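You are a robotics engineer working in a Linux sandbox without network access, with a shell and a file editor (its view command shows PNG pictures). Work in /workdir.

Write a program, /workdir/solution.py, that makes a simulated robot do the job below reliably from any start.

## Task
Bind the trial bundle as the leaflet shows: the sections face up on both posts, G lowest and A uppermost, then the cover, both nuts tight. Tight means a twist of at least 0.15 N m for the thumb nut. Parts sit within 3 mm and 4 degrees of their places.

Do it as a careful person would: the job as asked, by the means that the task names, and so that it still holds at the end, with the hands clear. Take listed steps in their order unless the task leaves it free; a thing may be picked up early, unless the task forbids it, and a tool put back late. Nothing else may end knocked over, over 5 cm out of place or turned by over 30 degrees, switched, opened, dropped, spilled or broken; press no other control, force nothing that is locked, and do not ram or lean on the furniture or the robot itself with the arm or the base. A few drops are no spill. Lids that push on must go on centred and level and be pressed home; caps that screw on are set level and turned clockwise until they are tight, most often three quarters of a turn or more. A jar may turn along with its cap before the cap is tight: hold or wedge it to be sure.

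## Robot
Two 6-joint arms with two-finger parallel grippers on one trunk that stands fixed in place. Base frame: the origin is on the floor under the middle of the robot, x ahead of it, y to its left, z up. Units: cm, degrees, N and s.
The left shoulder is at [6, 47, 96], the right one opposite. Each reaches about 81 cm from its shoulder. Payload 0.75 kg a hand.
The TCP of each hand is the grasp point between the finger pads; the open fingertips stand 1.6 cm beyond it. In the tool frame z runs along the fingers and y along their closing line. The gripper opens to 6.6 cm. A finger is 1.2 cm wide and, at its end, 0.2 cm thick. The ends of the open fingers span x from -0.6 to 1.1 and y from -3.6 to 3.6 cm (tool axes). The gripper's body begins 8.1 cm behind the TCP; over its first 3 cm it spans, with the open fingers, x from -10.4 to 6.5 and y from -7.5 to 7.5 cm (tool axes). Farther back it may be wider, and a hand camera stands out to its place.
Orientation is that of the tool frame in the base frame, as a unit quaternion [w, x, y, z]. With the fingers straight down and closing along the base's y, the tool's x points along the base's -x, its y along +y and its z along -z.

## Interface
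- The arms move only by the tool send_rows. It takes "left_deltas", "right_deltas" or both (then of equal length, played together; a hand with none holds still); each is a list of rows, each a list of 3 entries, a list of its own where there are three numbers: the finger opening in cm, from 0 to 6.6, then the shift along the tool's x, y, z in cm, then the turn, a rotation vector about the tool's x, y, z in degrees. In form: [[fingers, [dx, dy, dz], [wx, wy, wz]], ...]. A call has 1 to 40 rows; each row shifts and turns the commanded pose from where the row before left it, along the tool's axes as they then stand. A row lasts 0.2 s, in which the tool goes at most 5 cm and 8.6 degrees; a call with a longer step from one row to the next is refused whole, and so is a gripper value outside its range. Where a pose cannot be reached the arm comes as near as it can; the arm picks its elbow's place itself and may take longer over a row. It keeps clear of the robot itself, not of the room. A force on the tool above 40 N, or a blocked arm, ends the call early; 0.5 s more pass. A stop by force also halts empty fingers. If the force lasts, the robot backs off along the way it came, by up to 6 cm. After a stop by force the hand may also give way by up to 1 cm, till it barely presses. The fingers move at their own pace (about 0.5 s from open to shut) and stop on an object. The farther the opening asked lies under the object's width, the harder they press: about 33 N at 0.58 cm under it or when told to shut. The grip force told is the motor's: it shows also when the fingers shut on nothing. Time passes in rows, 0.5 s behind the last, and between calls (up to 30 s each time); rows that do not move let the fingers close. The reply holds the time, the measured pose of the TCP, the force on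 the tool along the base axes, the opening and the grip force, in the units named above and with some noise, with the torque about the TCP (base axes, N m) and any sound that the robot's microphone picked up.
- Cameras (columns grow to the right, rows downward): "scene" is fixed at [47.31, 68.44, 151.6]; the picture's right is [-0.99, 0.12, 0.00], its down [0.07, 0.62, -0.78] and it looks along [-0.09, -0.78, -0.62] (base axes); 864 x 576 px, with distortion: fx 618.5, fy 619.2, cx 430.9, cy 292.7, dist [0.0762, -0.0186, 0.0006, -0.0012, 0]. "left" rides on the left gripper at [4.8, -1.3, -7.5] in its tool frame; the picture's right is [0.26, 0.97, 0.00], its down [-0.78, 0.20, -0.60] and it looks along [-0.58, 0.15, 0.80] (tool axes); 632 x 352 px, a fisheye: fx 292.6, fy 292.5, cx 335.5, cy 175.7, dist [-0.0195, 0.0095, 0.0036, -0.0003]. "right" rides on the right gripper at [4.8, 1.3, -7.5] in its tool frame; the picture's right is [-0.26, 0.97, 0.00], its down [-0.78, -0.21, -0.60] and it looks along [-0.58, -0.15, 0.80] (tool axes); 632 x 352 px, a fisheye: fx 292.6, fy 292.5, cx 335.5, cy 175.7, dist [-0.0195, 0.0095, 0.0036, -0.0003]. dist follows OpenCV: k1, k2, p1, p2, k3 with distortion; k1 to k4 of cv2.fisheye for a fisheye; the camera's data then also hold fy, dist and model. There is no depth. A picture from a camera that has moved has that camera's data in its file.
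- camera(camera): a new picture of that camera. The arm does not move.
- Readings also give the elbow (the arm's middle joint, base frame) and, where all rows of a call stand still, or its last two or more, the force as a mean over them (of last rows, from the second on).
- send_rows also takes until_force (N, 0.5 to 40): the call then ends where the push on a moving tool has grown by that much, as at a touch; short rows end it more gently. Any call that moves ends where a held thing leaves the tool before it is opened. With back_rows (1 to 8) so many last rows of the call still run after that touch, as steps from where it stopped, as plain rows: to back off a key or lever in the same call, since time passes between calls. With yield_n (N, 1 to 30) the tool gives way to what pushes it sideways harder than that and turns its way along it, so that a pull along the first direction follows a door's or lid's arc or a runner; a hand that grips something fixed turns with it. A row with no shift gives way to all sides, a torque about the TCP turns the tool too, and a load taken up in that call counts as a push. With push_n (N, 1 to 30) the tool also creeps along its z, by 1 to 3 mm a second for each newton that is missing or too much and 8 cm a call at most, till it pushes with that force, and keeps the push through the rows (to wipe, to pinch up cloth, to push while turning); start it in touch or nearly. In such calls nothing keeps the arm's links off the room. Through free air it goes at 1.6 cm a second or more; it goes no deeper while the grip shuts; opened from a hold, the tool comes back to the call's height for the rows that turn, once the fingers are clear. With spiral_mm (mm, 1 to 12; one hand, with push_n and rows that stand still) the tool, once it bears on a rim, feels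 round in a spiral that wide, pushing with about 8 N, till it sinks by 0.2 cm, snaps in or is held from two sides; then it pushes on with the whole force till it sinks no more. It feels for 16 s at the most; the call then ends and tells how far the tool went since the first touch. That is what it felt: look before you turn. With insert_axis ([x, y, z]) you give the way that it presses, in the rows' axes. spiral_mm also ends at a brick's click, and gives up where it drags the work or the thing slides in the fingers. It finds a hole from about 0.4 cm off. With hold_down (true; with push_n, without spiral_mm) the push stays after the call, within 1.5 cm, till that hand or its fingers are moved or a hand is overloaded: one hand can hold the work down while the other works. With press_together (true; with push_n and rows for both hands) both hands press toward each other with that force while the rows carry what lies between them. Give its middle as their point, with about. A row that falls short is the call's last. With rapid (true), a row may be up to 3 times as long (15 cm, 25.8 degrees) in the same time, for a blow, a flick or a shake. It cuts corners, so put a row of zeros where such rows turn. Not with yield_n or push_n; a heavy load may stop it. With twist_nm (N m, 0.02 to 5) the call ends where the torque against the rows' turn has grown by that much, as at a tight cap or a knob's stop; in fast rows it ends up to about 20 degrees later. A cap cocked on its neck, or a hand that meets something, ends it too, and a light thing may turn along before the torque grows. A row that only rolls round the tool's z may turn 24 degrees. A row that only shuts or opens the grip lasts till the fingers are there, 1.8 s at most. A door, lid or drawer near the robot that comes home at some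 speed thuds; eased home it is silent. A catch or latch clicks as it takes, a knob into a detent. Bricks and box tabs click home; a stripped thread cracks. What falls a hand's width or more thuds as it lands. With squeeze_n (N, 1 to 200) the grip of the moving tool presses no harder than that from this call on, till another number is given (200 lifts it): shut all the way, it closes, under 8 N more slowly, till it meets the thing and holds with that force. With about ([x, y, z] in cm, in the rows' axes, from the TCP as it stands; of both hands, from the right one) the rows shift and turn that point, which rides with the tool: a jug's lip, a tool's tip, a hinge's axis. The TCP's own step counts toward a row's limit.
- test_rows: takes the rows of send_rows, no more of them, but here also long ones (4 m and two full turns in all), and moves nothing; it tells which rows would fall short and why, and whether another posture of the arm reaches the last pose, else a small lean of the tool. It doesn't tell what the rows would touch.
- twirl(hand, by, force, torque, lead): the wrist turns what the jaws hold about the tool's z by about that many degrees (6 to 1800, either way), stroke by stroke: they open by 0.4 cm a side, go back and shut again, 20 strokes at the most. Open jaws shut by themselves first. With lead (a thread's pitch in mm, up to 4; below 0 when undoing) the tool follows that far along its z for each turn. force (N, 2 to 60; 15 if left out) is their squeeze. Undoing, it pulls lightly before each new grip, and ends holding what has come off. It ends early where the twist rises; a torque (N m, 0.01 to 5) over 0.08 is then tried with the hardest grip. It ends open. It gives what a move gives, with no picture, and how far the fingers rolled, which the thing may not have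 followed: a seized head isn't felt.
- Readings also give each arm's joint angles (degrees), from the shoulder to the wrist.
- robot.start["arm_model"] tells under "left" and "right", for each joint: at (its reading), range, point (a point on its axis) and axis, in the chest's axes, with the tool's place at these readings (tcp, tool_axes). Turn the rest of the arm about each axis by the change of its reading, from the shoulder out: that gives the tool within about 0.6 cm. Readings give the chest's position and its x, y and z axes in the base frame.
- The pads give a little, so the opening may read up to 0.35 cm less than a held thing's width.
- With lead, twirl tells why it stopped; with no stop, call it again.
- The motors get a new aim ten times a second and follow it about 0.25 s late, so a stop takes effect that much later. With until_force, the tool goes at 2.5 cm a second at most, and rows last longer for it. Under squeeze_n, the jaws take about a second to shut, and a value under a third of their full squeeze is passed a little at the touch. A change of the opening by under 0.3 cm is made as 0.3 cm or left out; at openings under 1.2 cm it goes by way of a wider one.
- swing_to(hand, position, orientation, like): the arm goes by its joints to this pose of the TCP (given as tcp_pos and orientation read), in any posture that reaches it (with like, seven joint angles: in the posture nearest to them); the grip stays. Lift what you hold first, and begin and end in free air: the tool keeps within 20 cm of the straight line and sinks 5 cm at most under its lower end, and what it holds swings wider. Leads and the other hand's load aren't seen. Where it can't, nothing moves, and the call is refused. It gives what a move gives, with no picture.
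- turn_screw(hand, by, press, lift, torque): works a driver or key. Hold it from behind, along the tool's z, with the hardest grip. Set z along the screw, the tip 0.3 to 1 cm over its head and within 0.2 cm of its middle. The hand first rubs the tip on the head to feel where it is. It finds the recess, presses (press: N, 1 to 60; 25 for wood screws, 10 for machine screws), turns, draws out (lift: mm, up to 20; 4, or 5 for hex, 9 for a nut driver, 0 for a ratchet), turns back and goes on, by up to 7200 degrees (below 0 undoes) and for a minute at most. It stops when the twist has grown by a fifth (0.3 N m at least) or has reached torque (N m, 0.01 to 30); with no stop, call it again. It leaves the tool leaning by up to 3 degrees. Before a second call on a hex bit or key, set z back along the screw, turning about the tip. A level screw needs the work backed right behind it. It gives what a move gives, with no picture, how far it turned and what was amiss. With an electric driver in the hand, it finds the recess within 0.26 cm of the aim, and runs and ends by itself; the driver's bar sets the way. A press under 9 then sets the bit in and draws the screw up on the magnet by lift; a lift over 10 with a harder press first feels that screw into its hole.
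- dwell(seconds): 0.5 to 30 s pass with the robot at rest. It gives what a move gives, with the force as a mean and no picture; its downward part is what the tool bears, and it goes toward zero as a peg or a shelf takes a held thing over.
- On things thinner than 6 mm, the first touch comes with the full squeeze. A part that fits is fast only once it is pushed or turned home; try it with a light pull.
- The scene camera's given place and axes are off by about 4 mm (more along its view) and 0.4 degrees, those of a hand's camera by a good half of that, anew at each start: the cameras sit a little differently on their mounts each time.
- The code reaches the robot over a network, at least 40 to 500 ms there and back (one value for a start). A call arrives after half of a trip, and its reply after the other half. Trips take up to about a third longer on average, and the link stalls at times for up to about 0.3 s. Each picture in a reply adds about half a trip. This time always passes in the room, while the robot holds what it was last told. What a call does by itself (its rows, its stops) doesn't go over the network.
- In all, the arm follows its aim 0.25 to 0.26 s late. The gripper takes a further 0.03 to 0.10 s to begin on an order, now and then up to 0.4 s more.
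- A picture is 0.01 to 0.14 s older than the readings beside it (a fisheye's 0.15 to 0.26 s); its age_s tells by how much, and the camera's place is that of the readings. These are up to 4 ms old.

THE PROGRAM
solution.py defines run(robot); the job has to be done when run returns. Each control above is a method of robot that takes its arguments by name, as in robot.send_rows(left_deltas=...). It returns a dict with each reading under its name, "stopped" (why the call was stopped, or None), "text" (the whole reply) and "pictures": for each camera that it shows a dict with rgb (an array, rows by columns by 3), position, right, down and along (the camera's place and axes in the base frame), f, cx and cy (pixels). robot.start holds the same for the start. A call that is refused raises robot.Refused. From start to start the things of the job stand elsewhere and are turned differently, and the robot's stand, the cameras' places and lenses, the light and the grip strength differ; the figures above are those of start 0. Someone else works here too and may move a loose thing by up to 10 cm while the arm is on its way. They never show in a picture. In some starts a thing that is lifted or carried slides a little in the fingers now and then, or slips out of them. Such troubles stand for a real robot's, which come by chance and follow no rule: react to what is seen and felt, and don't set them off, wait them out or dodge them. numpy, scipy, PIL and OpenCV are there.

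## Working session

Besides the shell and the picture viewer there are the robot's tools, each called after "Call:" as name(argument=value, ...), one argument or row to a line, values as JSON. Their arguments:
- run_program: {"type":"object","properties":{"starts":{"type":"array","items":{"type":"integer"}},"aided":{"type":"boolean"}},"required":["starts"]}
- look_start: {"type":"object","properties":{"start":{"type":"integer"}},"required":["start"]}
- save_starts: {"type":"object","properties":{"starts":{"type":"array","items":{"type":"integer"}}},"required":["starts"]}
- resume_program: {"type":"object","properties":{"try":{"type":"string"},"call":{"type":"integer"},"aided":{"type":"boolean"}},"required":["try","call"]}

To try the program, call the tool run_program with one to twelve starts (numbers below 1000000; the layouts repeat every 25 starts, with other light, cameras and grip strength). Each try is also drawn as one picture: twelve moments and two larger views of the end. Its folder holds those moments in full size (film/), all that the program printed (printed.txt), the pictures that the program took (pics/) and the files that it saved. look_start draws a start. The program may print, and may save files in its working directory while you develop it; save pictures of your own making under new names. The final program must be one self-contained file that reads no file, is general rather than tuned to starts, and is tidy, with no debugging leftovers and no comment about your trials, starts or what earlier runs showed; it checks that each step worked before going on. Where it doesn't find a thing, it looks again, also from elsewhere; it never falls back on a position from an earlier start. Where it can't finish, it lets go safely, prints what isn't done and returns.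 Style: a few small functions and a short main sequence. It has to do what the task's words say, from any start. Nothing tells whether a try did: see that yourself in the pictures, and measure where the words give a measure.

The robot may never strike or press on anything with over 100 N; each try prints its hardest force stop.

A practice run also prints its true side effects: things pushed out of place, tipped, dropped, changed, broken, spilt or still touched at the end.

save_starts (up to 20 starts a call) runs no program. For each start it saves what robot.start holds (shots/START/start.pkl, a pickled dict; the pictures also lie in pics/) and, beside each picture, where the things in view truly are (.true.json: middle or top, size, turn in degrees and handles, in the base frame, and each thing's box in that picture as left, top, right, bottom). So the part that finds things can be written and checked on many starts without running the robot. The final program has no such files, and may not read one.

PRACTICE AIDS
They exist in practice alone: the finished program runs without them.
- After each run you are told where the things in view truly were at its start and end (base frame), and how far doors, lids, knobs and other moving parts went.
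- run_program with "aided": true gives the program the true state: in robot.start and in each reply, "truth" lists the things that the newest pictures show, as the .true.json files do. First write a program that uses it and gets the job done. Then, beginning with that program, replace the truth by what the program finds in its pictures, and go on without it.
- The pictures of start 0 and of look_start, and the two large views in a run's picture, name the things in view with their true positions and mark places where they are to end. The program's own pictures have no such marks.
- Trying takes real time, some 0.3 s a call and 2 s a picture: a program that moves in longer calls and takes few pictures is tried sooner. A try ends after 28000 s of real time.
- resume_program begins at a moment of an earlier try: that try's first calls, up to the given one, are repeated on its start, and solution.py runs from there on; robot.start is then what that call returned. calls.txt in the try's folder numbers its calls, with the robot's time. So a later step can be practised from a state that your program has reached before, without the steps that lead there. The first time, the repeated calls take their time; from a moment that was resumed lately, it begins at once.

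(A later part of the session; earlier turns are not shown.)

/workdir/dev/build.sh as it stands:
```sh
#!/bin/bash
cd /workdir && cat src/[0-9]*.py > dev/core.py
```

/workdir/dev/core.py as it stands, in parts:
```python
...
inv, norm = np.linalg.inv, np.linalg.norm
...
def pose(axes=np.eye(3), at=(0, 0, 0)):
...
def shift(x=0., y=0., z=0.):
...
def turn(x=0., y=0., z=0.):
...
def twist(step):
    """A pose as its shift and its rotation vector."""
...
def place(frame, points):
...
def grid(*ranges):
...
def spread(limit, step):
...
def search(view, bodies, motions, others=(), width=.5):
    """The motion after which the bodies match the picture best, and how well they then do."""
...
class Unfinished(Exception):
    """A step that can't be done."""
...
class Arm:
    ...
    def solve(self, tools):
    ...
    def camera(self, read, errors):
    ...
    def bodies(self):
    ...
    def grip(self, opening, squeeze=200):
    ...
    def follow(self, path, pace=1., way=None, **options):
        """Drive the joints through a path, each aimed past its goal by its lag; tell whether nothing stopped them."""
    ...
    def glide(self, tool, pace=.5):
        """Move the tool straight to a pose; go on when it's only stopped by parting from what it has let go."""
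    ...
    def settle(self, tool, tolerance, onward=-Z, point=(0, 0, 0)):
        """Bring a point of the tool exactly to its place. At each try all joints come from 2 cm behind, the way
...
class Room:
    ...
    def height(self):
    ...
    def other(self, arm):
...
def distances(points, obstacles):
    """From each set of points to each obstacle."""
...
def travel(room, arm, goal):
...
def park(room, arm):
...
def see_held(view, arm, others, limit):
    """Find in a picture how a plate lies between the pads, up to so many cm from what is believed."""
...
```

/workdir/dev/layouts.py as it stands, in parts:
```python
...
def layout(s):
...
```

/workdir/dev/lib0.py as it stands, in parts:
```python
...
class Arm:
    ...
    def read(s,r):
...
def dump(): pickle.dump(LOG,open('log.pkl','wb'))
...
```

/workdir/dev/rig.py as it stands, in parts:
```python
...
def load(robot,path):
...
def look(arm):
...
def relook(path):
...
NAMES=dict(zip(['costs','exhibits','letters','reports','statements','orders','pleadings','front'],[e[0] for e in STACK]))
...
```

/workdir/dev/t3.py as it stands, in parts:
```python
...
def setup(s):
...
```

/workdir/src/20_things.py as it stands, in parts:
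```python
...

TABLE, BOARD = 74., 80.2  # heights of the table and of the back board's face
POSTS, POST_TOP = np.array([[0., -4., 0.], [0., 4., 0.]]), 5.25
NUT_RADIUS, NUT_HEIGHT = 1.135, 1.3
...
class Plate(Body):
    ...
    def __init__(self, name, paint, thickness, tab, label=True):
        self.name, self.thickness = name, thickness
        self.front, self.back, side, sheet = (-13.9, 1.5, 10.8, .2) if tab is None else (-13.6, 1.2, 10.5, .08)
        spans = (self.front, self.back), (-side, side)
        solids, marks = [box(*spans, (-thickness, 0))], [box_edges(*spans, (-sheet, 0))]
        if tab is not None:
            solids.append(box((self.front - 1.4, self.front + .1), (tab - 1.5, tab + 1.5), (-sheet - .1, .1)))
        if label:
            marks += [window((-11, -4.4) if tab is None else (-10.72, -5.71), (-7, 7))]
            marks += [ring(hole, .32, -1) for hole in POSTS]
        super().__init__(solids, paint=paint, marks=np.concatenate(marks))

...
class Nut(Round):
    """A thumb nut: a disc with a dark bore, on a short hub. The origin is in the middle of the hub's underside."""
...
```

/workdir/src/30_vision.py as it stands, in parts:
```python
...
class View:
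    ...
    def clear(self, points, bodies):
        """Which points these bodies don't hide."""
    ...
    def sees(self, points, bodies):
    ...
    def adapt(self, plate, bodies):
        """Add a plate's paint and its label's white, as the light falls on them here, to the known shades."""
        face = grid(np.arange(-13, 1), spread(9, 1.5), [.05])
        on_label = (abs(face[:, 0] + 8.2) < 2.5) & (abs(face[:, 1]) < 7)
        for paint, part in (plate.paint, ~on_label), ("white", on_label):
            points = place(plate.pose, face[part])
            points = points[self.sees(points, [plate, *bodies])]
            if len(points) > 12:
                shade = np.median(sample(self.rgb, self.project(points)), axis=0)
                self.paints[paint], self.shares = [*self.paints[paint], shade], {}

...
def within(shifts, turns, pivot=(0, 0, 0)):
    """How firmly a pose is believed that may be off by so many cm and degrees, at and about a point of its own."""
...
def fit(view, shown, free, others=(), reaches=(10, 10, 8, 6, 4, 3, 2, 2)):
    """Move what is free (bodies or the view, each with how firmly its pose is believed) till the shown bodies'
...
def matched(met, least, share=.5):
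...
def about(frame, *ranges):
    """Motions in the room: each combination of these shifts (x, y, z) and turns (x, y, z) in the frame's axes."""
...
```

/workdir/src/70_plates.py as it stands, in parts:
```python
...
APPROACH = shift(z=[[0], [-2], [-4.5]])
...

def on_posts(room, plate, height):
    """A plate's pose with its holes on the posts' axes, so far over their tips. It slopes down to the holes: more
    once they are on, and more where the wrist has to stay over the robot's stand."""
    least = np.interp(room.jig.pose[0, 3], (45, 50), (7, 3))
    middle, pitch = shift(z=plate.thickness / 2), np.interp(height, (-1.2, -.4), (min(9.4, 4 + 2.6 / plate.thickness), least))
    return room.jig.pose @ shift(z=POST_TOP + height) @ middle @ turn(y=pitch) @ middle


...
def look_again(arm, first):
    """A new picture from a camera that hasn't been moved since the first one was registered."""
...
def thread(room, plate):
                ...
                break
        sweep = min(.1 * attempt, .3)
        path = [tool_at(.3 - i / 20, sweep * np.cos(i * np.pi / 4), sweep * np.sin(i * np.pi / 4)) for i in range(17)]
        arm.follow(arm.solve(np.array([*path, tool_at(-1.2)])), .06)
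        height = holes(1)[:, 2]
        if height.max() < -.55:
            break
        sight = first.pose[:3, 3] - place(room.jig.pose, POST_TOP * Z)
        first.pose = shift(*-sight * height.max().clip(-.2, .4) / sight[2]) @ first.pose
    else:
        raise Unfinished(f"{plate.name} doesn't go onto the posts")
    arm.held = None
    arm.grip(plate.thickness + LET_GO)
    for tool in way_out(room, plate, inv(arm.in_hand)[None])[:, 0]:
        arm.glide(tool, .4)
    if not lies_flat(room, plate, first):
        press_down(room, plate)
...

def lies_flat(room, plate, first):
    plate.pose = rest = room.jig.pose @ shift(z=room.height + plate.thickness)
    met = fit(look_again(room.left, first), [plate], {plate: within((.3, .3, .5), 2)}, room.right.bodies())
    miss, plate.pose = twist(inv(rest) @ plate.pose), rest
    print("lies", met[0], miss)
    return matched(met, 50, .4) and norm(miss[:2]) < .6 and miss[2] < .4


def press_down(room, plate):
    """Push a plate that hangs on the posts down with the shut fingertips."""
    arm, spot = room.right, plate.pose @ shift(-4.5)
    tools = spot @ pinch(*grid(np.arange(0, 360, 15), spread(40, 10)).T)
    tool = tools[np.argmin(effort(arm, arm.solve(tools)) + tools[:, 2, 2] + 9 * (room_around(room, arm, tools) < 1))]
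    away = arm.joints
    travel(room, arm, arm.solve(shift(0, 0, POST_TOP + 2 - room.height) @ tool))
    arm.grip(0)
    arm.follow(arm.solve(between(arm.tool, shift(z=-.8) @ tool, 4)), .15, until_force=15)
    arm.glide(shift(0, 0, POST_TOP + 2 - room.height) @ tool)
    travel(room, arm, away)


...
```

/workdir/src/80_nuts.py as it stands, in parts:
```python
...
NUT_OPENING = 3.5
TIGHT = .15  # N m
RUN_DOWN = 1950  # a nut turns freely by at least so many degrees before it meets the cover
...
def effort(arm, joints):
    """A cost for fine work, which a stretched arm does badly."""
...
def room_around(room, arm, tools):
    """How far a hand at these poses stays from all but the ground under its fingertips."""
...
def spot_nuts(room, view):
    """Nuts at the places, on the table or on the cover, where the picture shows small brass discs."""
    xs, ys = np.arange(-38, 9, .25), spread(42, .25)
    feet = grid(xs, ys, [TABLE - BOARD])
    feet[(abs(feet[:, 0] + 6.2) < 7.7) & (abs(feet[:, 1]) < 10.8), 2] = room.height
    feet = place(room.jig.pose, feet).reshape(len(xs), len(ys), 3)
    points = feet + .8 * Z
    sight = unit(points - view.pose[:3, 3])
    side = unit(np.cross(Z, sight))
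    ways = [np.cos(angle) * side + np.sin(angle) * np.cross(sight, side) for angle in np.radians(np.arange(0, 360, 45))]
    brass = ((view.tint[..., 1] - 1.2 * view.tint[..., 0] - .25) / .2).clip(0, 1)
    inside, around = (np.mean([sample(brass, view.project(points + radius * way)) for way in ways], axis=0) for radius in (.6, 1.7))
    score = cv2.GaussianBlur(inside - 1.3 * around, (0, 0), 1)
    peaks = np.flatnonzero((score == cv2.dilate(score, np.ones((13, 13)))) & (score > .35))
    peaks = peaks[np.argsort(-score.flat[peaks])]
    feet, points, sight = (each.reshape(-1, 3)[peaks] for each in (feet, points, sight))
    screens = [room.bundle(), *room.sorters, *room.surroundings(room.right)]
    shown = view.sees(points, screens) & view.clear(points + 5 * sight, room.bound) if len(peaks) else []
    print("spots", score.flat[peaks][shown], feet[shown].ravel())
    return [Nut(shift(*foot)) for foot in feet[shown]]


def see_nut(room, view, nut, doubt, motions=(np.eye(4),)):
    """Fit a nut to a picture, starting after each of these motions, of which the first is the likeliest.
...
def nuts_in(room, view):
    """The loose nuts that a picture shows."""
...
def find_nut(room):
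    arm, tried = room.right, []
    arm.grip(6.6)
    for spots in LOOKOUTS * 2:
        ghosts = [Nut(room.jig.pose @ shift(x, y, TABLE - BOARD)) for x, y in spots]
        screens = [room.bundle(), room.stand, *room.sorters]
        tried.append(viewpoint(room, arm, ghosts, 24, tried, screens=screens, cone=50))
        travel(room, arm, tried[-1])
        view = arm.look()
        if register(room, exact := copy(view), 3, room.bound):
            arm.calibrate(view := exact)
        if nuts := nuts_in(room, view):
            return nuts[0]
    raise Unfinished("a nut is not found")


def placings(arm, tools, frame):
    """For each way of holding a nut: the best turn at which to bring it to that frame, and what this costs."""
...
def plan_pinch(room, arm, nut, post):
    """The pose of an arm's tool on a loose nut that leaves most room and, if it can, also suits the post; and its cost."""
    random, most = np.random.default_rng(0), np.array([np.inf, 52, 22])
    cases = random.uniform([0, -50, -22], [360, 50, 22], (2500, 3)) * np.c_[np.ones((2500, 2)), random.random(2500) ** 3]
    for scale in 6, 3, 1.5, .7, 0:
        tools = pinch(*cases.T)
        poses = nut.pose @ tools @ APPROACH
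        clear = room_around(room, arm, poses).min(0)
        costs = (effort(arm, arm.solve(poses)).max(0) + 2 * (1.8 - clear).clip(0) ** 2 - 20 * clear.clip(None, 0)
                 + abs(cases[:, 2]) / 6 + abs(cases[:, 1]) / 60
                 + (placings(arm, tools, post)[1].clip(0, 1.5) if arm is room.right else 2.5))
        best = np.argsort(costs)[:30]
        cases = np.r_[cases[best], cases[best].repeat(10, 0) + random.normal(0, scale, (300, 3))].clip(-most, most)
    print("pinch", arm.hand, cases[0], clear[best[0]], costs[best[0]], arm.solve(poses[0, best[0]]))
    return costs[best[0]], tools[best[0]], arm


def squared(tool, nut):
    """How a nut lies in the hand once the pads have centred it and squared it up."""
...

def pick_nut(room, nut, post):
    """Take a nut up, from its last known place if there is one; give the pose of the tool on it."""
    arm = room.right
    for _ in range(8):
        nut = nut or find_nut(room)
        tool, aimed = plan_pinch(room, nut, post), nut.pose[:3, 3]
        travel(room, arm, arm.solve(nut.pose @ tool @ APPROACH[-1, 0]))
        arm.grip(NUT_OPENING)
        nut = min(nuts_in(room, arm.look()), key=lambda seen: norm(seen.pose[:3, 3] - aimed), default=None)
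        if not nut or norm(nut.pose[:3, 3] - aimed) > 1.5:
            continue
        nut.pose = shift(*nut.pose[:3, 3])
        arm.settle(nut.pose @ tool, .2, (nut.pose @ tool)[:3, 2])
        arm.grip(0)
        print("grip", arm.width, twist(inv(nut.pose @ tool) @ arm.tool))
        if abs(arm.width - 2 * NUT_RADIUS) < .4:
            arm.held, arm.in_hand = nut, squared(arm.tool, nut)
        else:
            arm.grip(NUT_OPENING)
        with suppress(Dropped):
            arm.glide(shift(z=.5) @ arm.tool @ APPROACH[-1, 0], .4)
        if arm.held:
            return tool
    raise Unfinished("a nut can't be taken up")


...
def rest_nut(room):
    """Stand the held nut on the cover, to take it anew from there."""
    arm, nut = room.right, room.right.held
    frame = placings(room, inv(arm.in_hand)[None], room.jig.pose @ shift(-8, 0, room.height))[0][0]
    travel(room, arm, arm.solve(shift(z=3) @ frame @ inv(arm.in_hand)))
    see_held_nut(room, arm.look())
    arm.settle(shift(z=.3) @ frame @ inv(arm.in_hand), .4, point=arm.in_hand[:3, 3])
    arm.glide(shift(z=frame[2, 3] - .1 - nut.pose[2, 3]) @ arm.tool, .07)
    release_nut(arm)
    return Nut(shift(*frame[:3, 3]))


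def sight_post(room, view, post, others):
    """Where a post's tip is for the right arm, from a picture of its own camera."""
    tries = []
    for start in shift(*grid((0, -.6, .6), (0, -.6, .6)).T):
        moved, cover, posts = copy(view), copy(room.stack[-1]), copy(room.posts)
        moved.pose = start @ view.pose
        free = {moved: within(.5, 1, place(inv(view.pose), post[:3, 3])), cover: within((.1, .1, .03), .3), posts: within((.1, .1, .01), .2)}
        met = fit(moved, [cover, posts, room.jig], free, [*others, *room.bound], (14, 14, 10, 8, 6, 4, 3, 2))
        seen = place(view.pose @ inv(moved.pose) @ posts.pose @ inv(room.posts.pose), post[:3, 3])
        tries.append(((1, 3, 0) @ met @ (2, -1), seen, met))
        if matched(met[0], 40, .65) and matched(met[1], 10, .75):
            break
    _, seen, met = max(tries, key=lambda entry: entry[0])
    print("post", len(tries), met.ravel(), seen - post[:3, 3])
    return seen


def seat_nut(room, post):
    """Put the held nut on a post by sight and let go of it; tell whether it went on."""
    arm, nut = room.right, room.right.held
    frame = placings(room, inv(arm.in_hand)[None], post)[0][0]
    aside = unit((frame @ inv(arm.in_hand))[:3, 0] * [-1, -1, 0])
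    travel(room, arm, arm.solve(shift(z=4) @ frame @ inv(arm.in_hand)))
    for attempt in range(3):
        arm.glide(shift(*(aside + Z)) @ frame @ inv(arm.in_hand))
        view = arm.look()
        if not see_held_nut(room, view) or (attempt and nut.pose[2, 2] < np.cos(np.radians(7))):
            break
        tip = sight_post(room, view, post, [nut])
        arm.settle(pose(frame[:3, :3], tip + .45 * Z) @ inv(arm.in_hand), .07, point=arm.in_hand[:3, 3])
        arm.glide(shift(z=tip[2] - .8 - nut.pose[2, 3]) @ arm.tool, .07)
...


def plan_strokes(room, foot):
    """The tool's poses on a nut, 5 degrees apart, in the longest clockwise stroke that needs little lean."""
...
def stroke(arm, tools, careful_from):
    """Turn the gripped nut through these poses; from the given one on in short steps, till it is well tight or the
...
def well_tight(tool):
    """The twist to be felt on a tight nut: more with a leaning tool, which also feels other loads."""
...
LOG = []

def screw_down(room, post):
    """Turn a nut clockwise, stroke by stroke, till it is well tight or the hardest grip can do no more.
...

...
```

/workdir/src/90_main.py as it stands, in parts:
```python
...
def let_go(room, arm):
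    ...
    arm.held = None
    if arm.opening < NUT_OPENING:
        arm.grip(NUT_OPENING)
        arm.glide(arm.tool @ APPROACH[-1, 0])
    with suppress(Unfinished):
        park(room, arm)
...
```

```bash
cd /workdir && python - <<'EOF'
p='src/80_nuts.py'; s=open(p).read()
s=s.replace("""    shown = view.sees(points, screens) & view.clear(points + 5 * sight, room.bound) if len(peaks) else []
""","""    on_posts = [Nut(room.jig.pose @ shift(*post + z * Z)) for post in POSTS for z in (room.height, POST_TOP - .5)]
    shown = view.sees(points, screens) & view.clear(points + 5 * sight, on_posts) if len(peaks) else []
""").replace("on_posts","taken")
a=s.index('def pick_nut'); b=s.index('def sight_post')
s=s[:a]+'''def choose_pinch(room, nut, post):
    """The arm that takes a nut and its tool's pose on it: the right one, unless the left gets at it much better."""
    plans = [plan_pinch(room, room.right, nut, post)]
    if plans[0][0] > 4:
        park(room, room.right)
        plans.append(plan_pinch(room, room.left, nut, post))
    cost, arm, tool = min(plans, key=lambda plan: plan[0])
    if cost > 40:
        raise Unfinished("no hand can get at a nut")
    park(room, room.other(arm))
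    return arm, tool


def pick_nut(room, nut, post):
    """Take a nut up, from its last known place if there is one; give the arm and the pose of its tool on the nut."""
    for _ in range(8):
        nut = nut or find_nut(room)
        (arm, tool), aimed = choose_pinch(room, nut, post), nut.pose[:3, 3]
        travel(room, arm, arm.solve(nut.pose @ tool @ APPROACH[-1, 0]))
        arm.grip(NUT_OPENING)
        nut = min(nuts_in(room, arm.look()), key=lambda seen: norm(seen.pose[:3, 3] - aimed), default=None)
        if not nut or norm(nut.pose[:3, 3] - aimed) > 1.5:
            continue
        nut.pose = shift(*nut.pose[:3, 3])
        arm.settle(nut.pose @ tool, .2, (nut.pose @ tool)[:3, 2])
        arm.grip(0)
        print("grip", arm.width, twist(inv(nut.pose @ tool) @ arm.tool))
        if abs(arm.width - 2 * NUT_RADIUS) < .4:
            arm.held, arm.in_hand = nut, squared(arm.tool, nut)
        else:
            arm.grip(NUT_OPENING)
        with suppress(Dropped):
            arm.glide(shift(z=.5) @ arm.tool @ APPROACH[-1, 0], .4)
        if arm.held:
            return arm, tool
    raise Unfinished("a nut can't be taken up")


def see_held_nut(room, arm, view):
    doubt = within((.15, .1, .15), (2, 6, .1), .85 * Z)
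    slips = about(arm.tool @ shift(z=1.05), (0, -.35, .35), [0], (0, -.35, .35), [0], (0, -12, 12, -24, 24), [0])
    if not see_nut(room, view, arm.held, doubt, slips):
        return False
    arm.in_hand = inv(arm.tool) @ arm.held.pose
    return True


def release_nut(arm):
    arm.held = None
    arm.grip(NUT_OPENING)
    arm.glide(arm.tool @ APPROACH[-1, 0])


def resting_place(room, arm):
    """Where a hand can stand its nut so that the right one gets at it with ease: on the cover or before the jig."""
    spots = [[-8, 0, room.height]] if arm is room.right else grid((-28, -25, -22), spread(21, 3), [TABLE - BOARD])
    frames = (room.jig.pose @ shift(*np.transpose(spots))[:, None] @ turn(z=np.arange(0, 360, 15))).reshape(-1, 4, 4)
    tools, crowding = frames @ inv(arm.in_hand), [room.stand, *room.sorters]
    costs = effort(arm, arm.solve(tools)) + (2 - room_around(room, arm, tools)).clip(0) ** 2
    costs += (9 - distances(frames[:, None, :3, 3] + 5 * Z, crowding).min(-1)).clip(0) / 2
    return frames[np.argmin(costs + norm(frames[:, :3, 3] - room.right.shoulder[:3, 3], axis=1) / 20)]


def rest_nut(room, arm):
    """Stand the held nut down, to take it anew from there."""
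    nut, frame = arm.held, resting_place(room, arm)
    travel(room, arm, arm.solve(shift(z=3) @ frame @ inv(arm.in_hand)))
    see_held_nut(room, arm, arm.look())
    arm.settle(shift(z=.3) @ frame @ inv(arm.in_hand), .4, point=arm.in_hand[:3, 3])
    arm.glide(shift(z=frame[2, 3] - .1 - nut.pose[2, 3]) @ arm.tool, .07)
    release_nut(arm)
    park(room, room.left)
    return Nut(shift(*frame[:3, 3]))


'''+s[b:]
s=s.replace("return costs[best[0]], tools[best[0]], arm","return costs[best[0]], arm, tools[best[0]]")
s=s.replace("placings(room, inv(arm.in_hand)[None], post)","placings(arm, inv(arm.in_hand)[None], post)")
s=s.replace("see_held_nut(room, view) or","see_held_nut(room, arm, view) or").replace("see_held_nut(room, arm.look())","see_held_nut(room, arm, arm.look())")
a=s.index('def screw_down')
s=s[:a]+'''def find_on_post(room, post, tool, turned):
    """Look at the nut on a post, turned on by so many degrees; give where it will stand once it is tight, or None."""
    arm, sunk = room.right, .45 * min(1, turned / RUN_DOWN)
    nut = Nut(shift(z=-.65 - sunk) @ post)
    travel(room, arm, arm.solve(shift(z=2.8) @ post @ tool))
    arm.glide(shift(z=.8) @ post @ tool)
    if see_nut(room, arm.look(), nut, within(.4, .5), shift(*grid((0, -.4, .4), (0, -.4, .4)).T)):
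        return shift(*nut.pose[:3, 3] - (.45 - sunk) * Z)


def screw_down(room, post):
    """Turn a nut clockwise, stroke by stroke, till it is well tight or the hardest grip can do no more.
    Tell whether it got tight."""
    arm, seat, turned, slips = room.right, shift(z=room.height - POST_TOP) @ post, 0, 0
    tools = plan_strokes(room, seat)
    for _ in range(4):
        foot = find_on_post(room, post, tools[0], turned)
        while foot is not None and turned < 2 * RUN_DOWN:
            arm.settle(foot @ tools[0], .25)
            arm.grip(0)
            if abs(arm.width - 2 * NUT_RADIUS) > .4:
                break
            done, felt, slipped = stroke(arm, foot @ tools, 0 if slips else (RUN_DOWN - turned) // 5)
            turned, slips = turned + 5 * done, slips + (slipped and felt > TIGHT)
            print("stroke", turned, *LOG, "SLIP" * bool(slipped))
            LOG.clear()
            if slips > 1 or (felt > well_tight(tools[0]) and turned > RUN_DOWN):
                room.bound.append(Nut(seat))
                release_nut(arm)
                return True
            arm.grip(NUT_OPENING)
            arm.follow(arm.solve(shift(z=1.5) @ foot @ tools[done::-1]))
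        release_nut(arm)
    return False


def bind(room, post):
    """Put a nut on the post whose tip has this pose, and tighten it."""
    nut = None
    for _ in range(8):
        try:
            arm, tool = pick_nut(room, nut, post)
            handy = abs(tool[2, 1]) < .07 and tool[2, 2] < -.85 and placings(arm, tool[None], post)[1][0] < 1.5
            if not (arm is room.right and (nut or handy) and seat_nut(room, post)):
                nut = rest_nut(room, arm)
            elif screw_down(room, post):
                return
            else:
                nut = None
        except Dropped:
            nut = None
    raise Unfinished("a nut is not tight")


'''
s=s.replace('''    arm, tried = room.right, []
    arm.grip(6.6)
''','''    arm, tried = room.right, []
    park(room, room.left)
    arm.grip(6.6)
''')
open(p,'w').write(s)

p='src/70_plates.py'; s=open(p).read()
a=s.index('def lies_flat'); b=s.index('def press_down')
s=s[:a]+'''def lies_flat(room, plate, first):
    view, screens = look_again(room.left, first), room.right.bodies()
    plate.pose = rest = room.jig.pose @ shift(z=room.height + plate.thickness)
    view.adapt(plate, screens)
    met = fit(view, [plate], {plate: within((.05, .05, .5), 2)}, screens)
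    miss, plate.pose = twist(inv(rest) @ plate.pose), rest
    print("lies", met[0], miss)
    return matched(met, 50) and norm(miss[:2]) < .6 and miss[2] < .4


'''+s[b:]
open(p,'w').write(s)
p='src/20_things.py'; s=open(p).read()
s=s.replace("self.name, self.thickness = name, thickness\n","self.name, self.thickness, self.label = name, thickness, label\n")
open(p,'w').write(s)
p='src/30_vision.py'; s=open(p).read()
s=s.replace("on_label = (abs(face[:, 0] + 8.2) < 2.5) & (abs(face[:, 1]) < 7)","on_label = (abs(face[:, 0] + 8.2) < 2.5) & (abs(face[:, 1]) < 7) & plate.label")
open(p,'w').write(s)
EOF
dev/build.sh; cd dev; cat > t12.py <<'EOF'
"""offline: register with/without adapt, lies_flat"""
from rig import *
import re
res={0:[],1:[]}
for run in sorted(glob.glob('/workdir/runs/028_start*')):
    name=run.split('/')[-1]; out=[]
    for f in sorted(glob.glob(run+'/fit*_lies_flat.jpg')):
        n=f[-17:-14]; room,arm,v,truth=relook(f'runs/{name}/look{n}.pkl')
        for p in room.plates+room.stack: p.label=p.name!='back board'
        plate=[p for p in room.plates if p not in room.stack][0]
        core.look_again=lambda a,f:v; o=[]; core.print=lambda *a:o.append(a)
        ok=core.lies_flat(room,plate,None)
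        out.append(f"{plate.name[-1]}{'' if ok else '!'}{o[0][1][0]/o[0][1][1]*100:.0f}/{o[0][2][2]:.2f}".replace('0.','.'))
    print(name[9:],*out)
EOF
python t12.py
```

```text
0 G92/-.01
1 G93/.10 F85/-.10 E88/.08 D94/.21 C!41/1.04 C94/.14
11 G91/.10 F78/-.07 E93/.09 D91/.01 C93/.04 B91/-.03 A93/-.02 r78/.03
12 G90/.13 G93/.12
14 G97/.16 F97/.10 E94/.07 D97/.10 C96/.07 B97/.07 A94/.00 r83/.04
17 G86/.01 F93/-.08 E93/.03 D93/.02 C97/.05 B93/.01 A96/.05 r86/.11
18 G95/.05 F95/-.02 E93/.06 D96/.10 C95/.03 B90/-.00 A97/-.07 r85/.14
20 G86/.30 F96/.12 E91/.13 D98/-.02 C97/.17 B88/.06 B90/.10
23 G85/.04 F93/.01 E95/.09 D96/.04 C99/.11 B91/-.00 A!98/.61 A94/.01
3 G92/.02 F96/.03 E88/-.01 D95/.01 C93/.06 B91/-.01 A93/-.09 r80/.03
6 G90/.06 F85/-.00 E!25/.21
9 G93/.07 G94/.06
```

```bash
cd /workdir/dev; cat > t13.py <<'EOF'
"""offline: holes error with variants of register"""
import os; os.environ['OMP_NUM_THREADS']=os.environ['OPENBLAS_NUM_THREADS']='1'
from rig import *
core.print=lambda *a:None
def reg(room, view, limit, others, mode):
    top = room.stack[-1]
    motions = about(view.pose, [0], [0], [-1, 0, 1], *[spread(limit, .7)] * 2, spread(.8 * limit, 2))
    view.pose = inv(search(view, [room.jig, top], motions, others)[0]) @ view.pose
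    if mode: view.adapt(top,[room.jig,*others])
    free = {view: within(1.5, 3), top: within((.05, .05, .02), .2)}
    return core.fit(view, [room.jig, top, room.posts], free, others, (12, 12, 8, 8, 6, 6, 4, 3, 2))
def truth_holes(plate,T):
    g=lambda name:[t for t in T if NAMES.get(t['name'].split()[0],t['name'].split()[0])==name]
    t=g(plate.name)[0]; a=np.radians(t['yaw']+90); L=(6.2 if plate.name=='cover' else 6.9); k=np.radians(t['tilt'])
    return np.array(t['centre'])+L*np.array([np.cos(a)*np.cos(k),np.sin(a),-np.sin(k)])
from layouts import layout
R={0:[],1:[]}
for run in sorted(glob.glob('/workdir/runs/028_start*'))[int(sys.argv[1])::2]:
    name=run.split('/')[-1]; jig=layout(int(name[9:])%25)['jig']
    fs=sorted(glob.glob(run+'/fit*')); 
    for i,f in enumerate(fs[:-2]):
        if 'register' in f and 'see_held' in fs[i+1] and 'see_held' in fs[i+2]:
            n,m=[x.split('fit')[-1][:3] for x in(f,fs[i+2])]
            for mode in 0,1:
                room,arm,v,T=relook(f'runs/{name}/look{n}.pkl'); r2,a2,v2,T2=relook(f'runs/{name}/look{m}.pkl')
                for p in room.plates+room.stack+r2.plates: p.label=p.name!='back board'
                if arm is not room.left: break
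                met=reg(room,v,3,[*room.right.bodies(),room.right.held],mode)
                v2.pose=v.pose@inv(a2.camera(v.read,a2.errors))@v2.pose; p=r2.right.held
                core.see_held(v2,r2.right,r2.right.bodies(),1)
                est=place(inv(r2.jig.pose)@p.pose,-p.thickness*Z)-POST_TOP*Z
                tr=truth_holes(p,T2)-[jig[0]+6.2,jig[1],85.45+p.thickness/2]
                R[mode].append((len(room.stack),*(est-tr),*(met[:,0]/met[:,1].clip(1))))
pickle.dump(R,open(f'/tmp/t13_{sys.argv[1]}.pkl','wb'))
EOF
python t13.py 0 & python t13.py 1; wait; python - <<'EOF'
import pickle,numpy as np
np.set_printoptions(precision=2,suppress=True)
for mode in 0,1:
    A=np.array(sum((pickle.load(open(f'/tmp/t13_{i}.pkl','rb'))[mode] for i in(0,1)),[]))
    print(mode,len(A),'mean',A[:,1:4].mean(0),'sd',A[:,1:4].std(0),'max',abs(A[:,1:4]).max(0),'met min',A[:,4:].min(0))
    for k in range(1,9): B=A[A[:,0]==k]; print('   ',k,B[:,1:4].mean(0),B[:,1:4].std(0),B[:,4:].mean(0))
EOF
```

```text
0 67 mean [ 0.01  0.   -0.05] sd [0.09 0.14 0.14] max [0.23 0.44 0.38] met min [0.31 0.28 0.5 ]
    1 [-0.07  0.16  0.14] [0.08 0.13 0.19] [0.82 0.97 0.85]
    2 [ 0.01 -0.04 -0.08] [0.12 0.12 0.11] [0.67 0.64 0.82]
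    3 [-0.   -0.06 -0.05] [0.1  0.12 0.1 ] [0.71 0.94 0.81]
    4 [ 0.   -0.04 -0.1 ] [0.06 0.11 0.05] [0.55 0.97 0.89]
    5 [ 0.01 -0.05 -0.09] [0.08 0.1  0.06] [0.59 0.98 0.92]
    6 [ 0.04  0.01 -0.14] [0.09 0.15 0.04] [0.47 0.92 0.88]
    7 [ 0.04  0.01 -0.08] [0.07 0.11 0.06] [0.41 0.88 0.88]
    8 [ 0.06 -0.02 -0.11] [0.06 0.06 0.07] [0.44 0.97 0.77]
1 67 mean [ 0.01  0.01 -0.05] sd [0.09 0.14 0.14] max [0.21 0.45 0.37] met min [0.32 0.8  0.46]
    1 [-0.07  0.15  0.14] [0.08 0.14 0.19] [0.82 0.97 0.85]
    2 [ 0.01 -0.02 -0.1 ] [0.11 0.1  0.1 ] [0.67 0.95 0.82]
    3 [-0.   -0.06 -0.05] [0.1  0.12 0.1 ] [0.71 0.94 0.81]
    4 [ 0.   -0.04 -0.1 ] [0.06 0.11 0.05] [0.55 0.97 0.89]
    5 [ 0.01 -0.05 -0.09] [0.08 0.1  0.06] [0.59 0.98 0.92]
    6 [ 0.04  0.01 -0.14] [0.09 0.15 0.04] [0.47 0.96 0.88]
    7 [ 0.05  0.01 -0.09] [0.07 0.11 0.06] [0.41 0.93 0.87]
    8 [ 0.06 -0.02 -0.11] [0.06 0.07 0.07] [0.45 0.97 0.76]
```

```bash
cd /workdir && python - <<'EOF'
p='src/60_survey.py'; s=open(p).read()
s=s.replace("""    free = {view: within(1.5, 3), top: within((.05, .05, .02), .2)}
""","""    view.adapt(top, [room.jig, *others])
    free = {view: within(1.5, 3), top: within((.05, .05, .02), .2)}
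""")
open(p,'w').write(s)
p='src/70_plates.py'; s=open(p).read()
s=s.replace("height.max().clip(-.2, .4)","(height.max() + .1).clip(-.15, .4)")
open(p,'w').write(s)
p='src/90_main.py'; s=open(p).read()
s=s.replace("""    if arm.opening < NUT_OPENING:
        arm.grip(NUT_OPENING)
        arm.glide(arm.tool @ APPROACH[-1, 0])
""","""    arm.grip(max(arm.opening, NUT_OPENING))
    arm.glide(arm.tool @ APPROACH[-1, 0])
""")
open(p,'w').write(s)
EOF
dev/build.sh
cd dev; timeout 200 python dry.py '[4]' | cut -c1-200; cat > n10.py <<'EOF'
from t3 import *
core.print=lambda *a:None
for s in 3,18,9:
    room=setup(s)
    for so in room.sorters: so.plates=[]
    room.stack+=room.plates
    nut=max(room.nuts,key=lambda n:n.pose[0,3]); post=room.jig.pose@shift(0,4,POST_TOP)
    for arm in room.left,room.right:
        c,a,tool=core.plan_pinch(room,arm,nut,post); arm.in_hand=inv(tool); f=core.resting_place(room,arm)
        print(s,arm.hand,f[:3,3],arm.solve(f@tool).round(),core.plan_pinch(room,room.right,Nut(shift(*f[:3,3])),post)[0].round(1))
EOF
python n10.py
```

```text
4 | 25s travel 6548 | [-18.  22.  20.] 34 | [ 5. 20. 16.] 26 | [-18.  20.  17.] 32
3 left [29.7 -9.  74. ] [67. 55. 60. -1. 49.  4.] 0.3
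3 right [ 46.7 -15.   84.2] [ 30.  33.  83.  26.  58. -38.] 0.3
18 left [29.7 -6.  74. ] [66. 54. 61.  1. 56. -3.] 0.3
18 right [ 46.7 -15.   84.2] [ 31.  32.  84.  22.  56. -26.] 0.3
9 left [ 31.7 -14.   74. ] [ 61.  58.  62.  40.  31. -86.] 0.4
9 right [ 51.7 -20.   84.2] [ 44.  34.  86. -44.  56.  64.] 0.4
```

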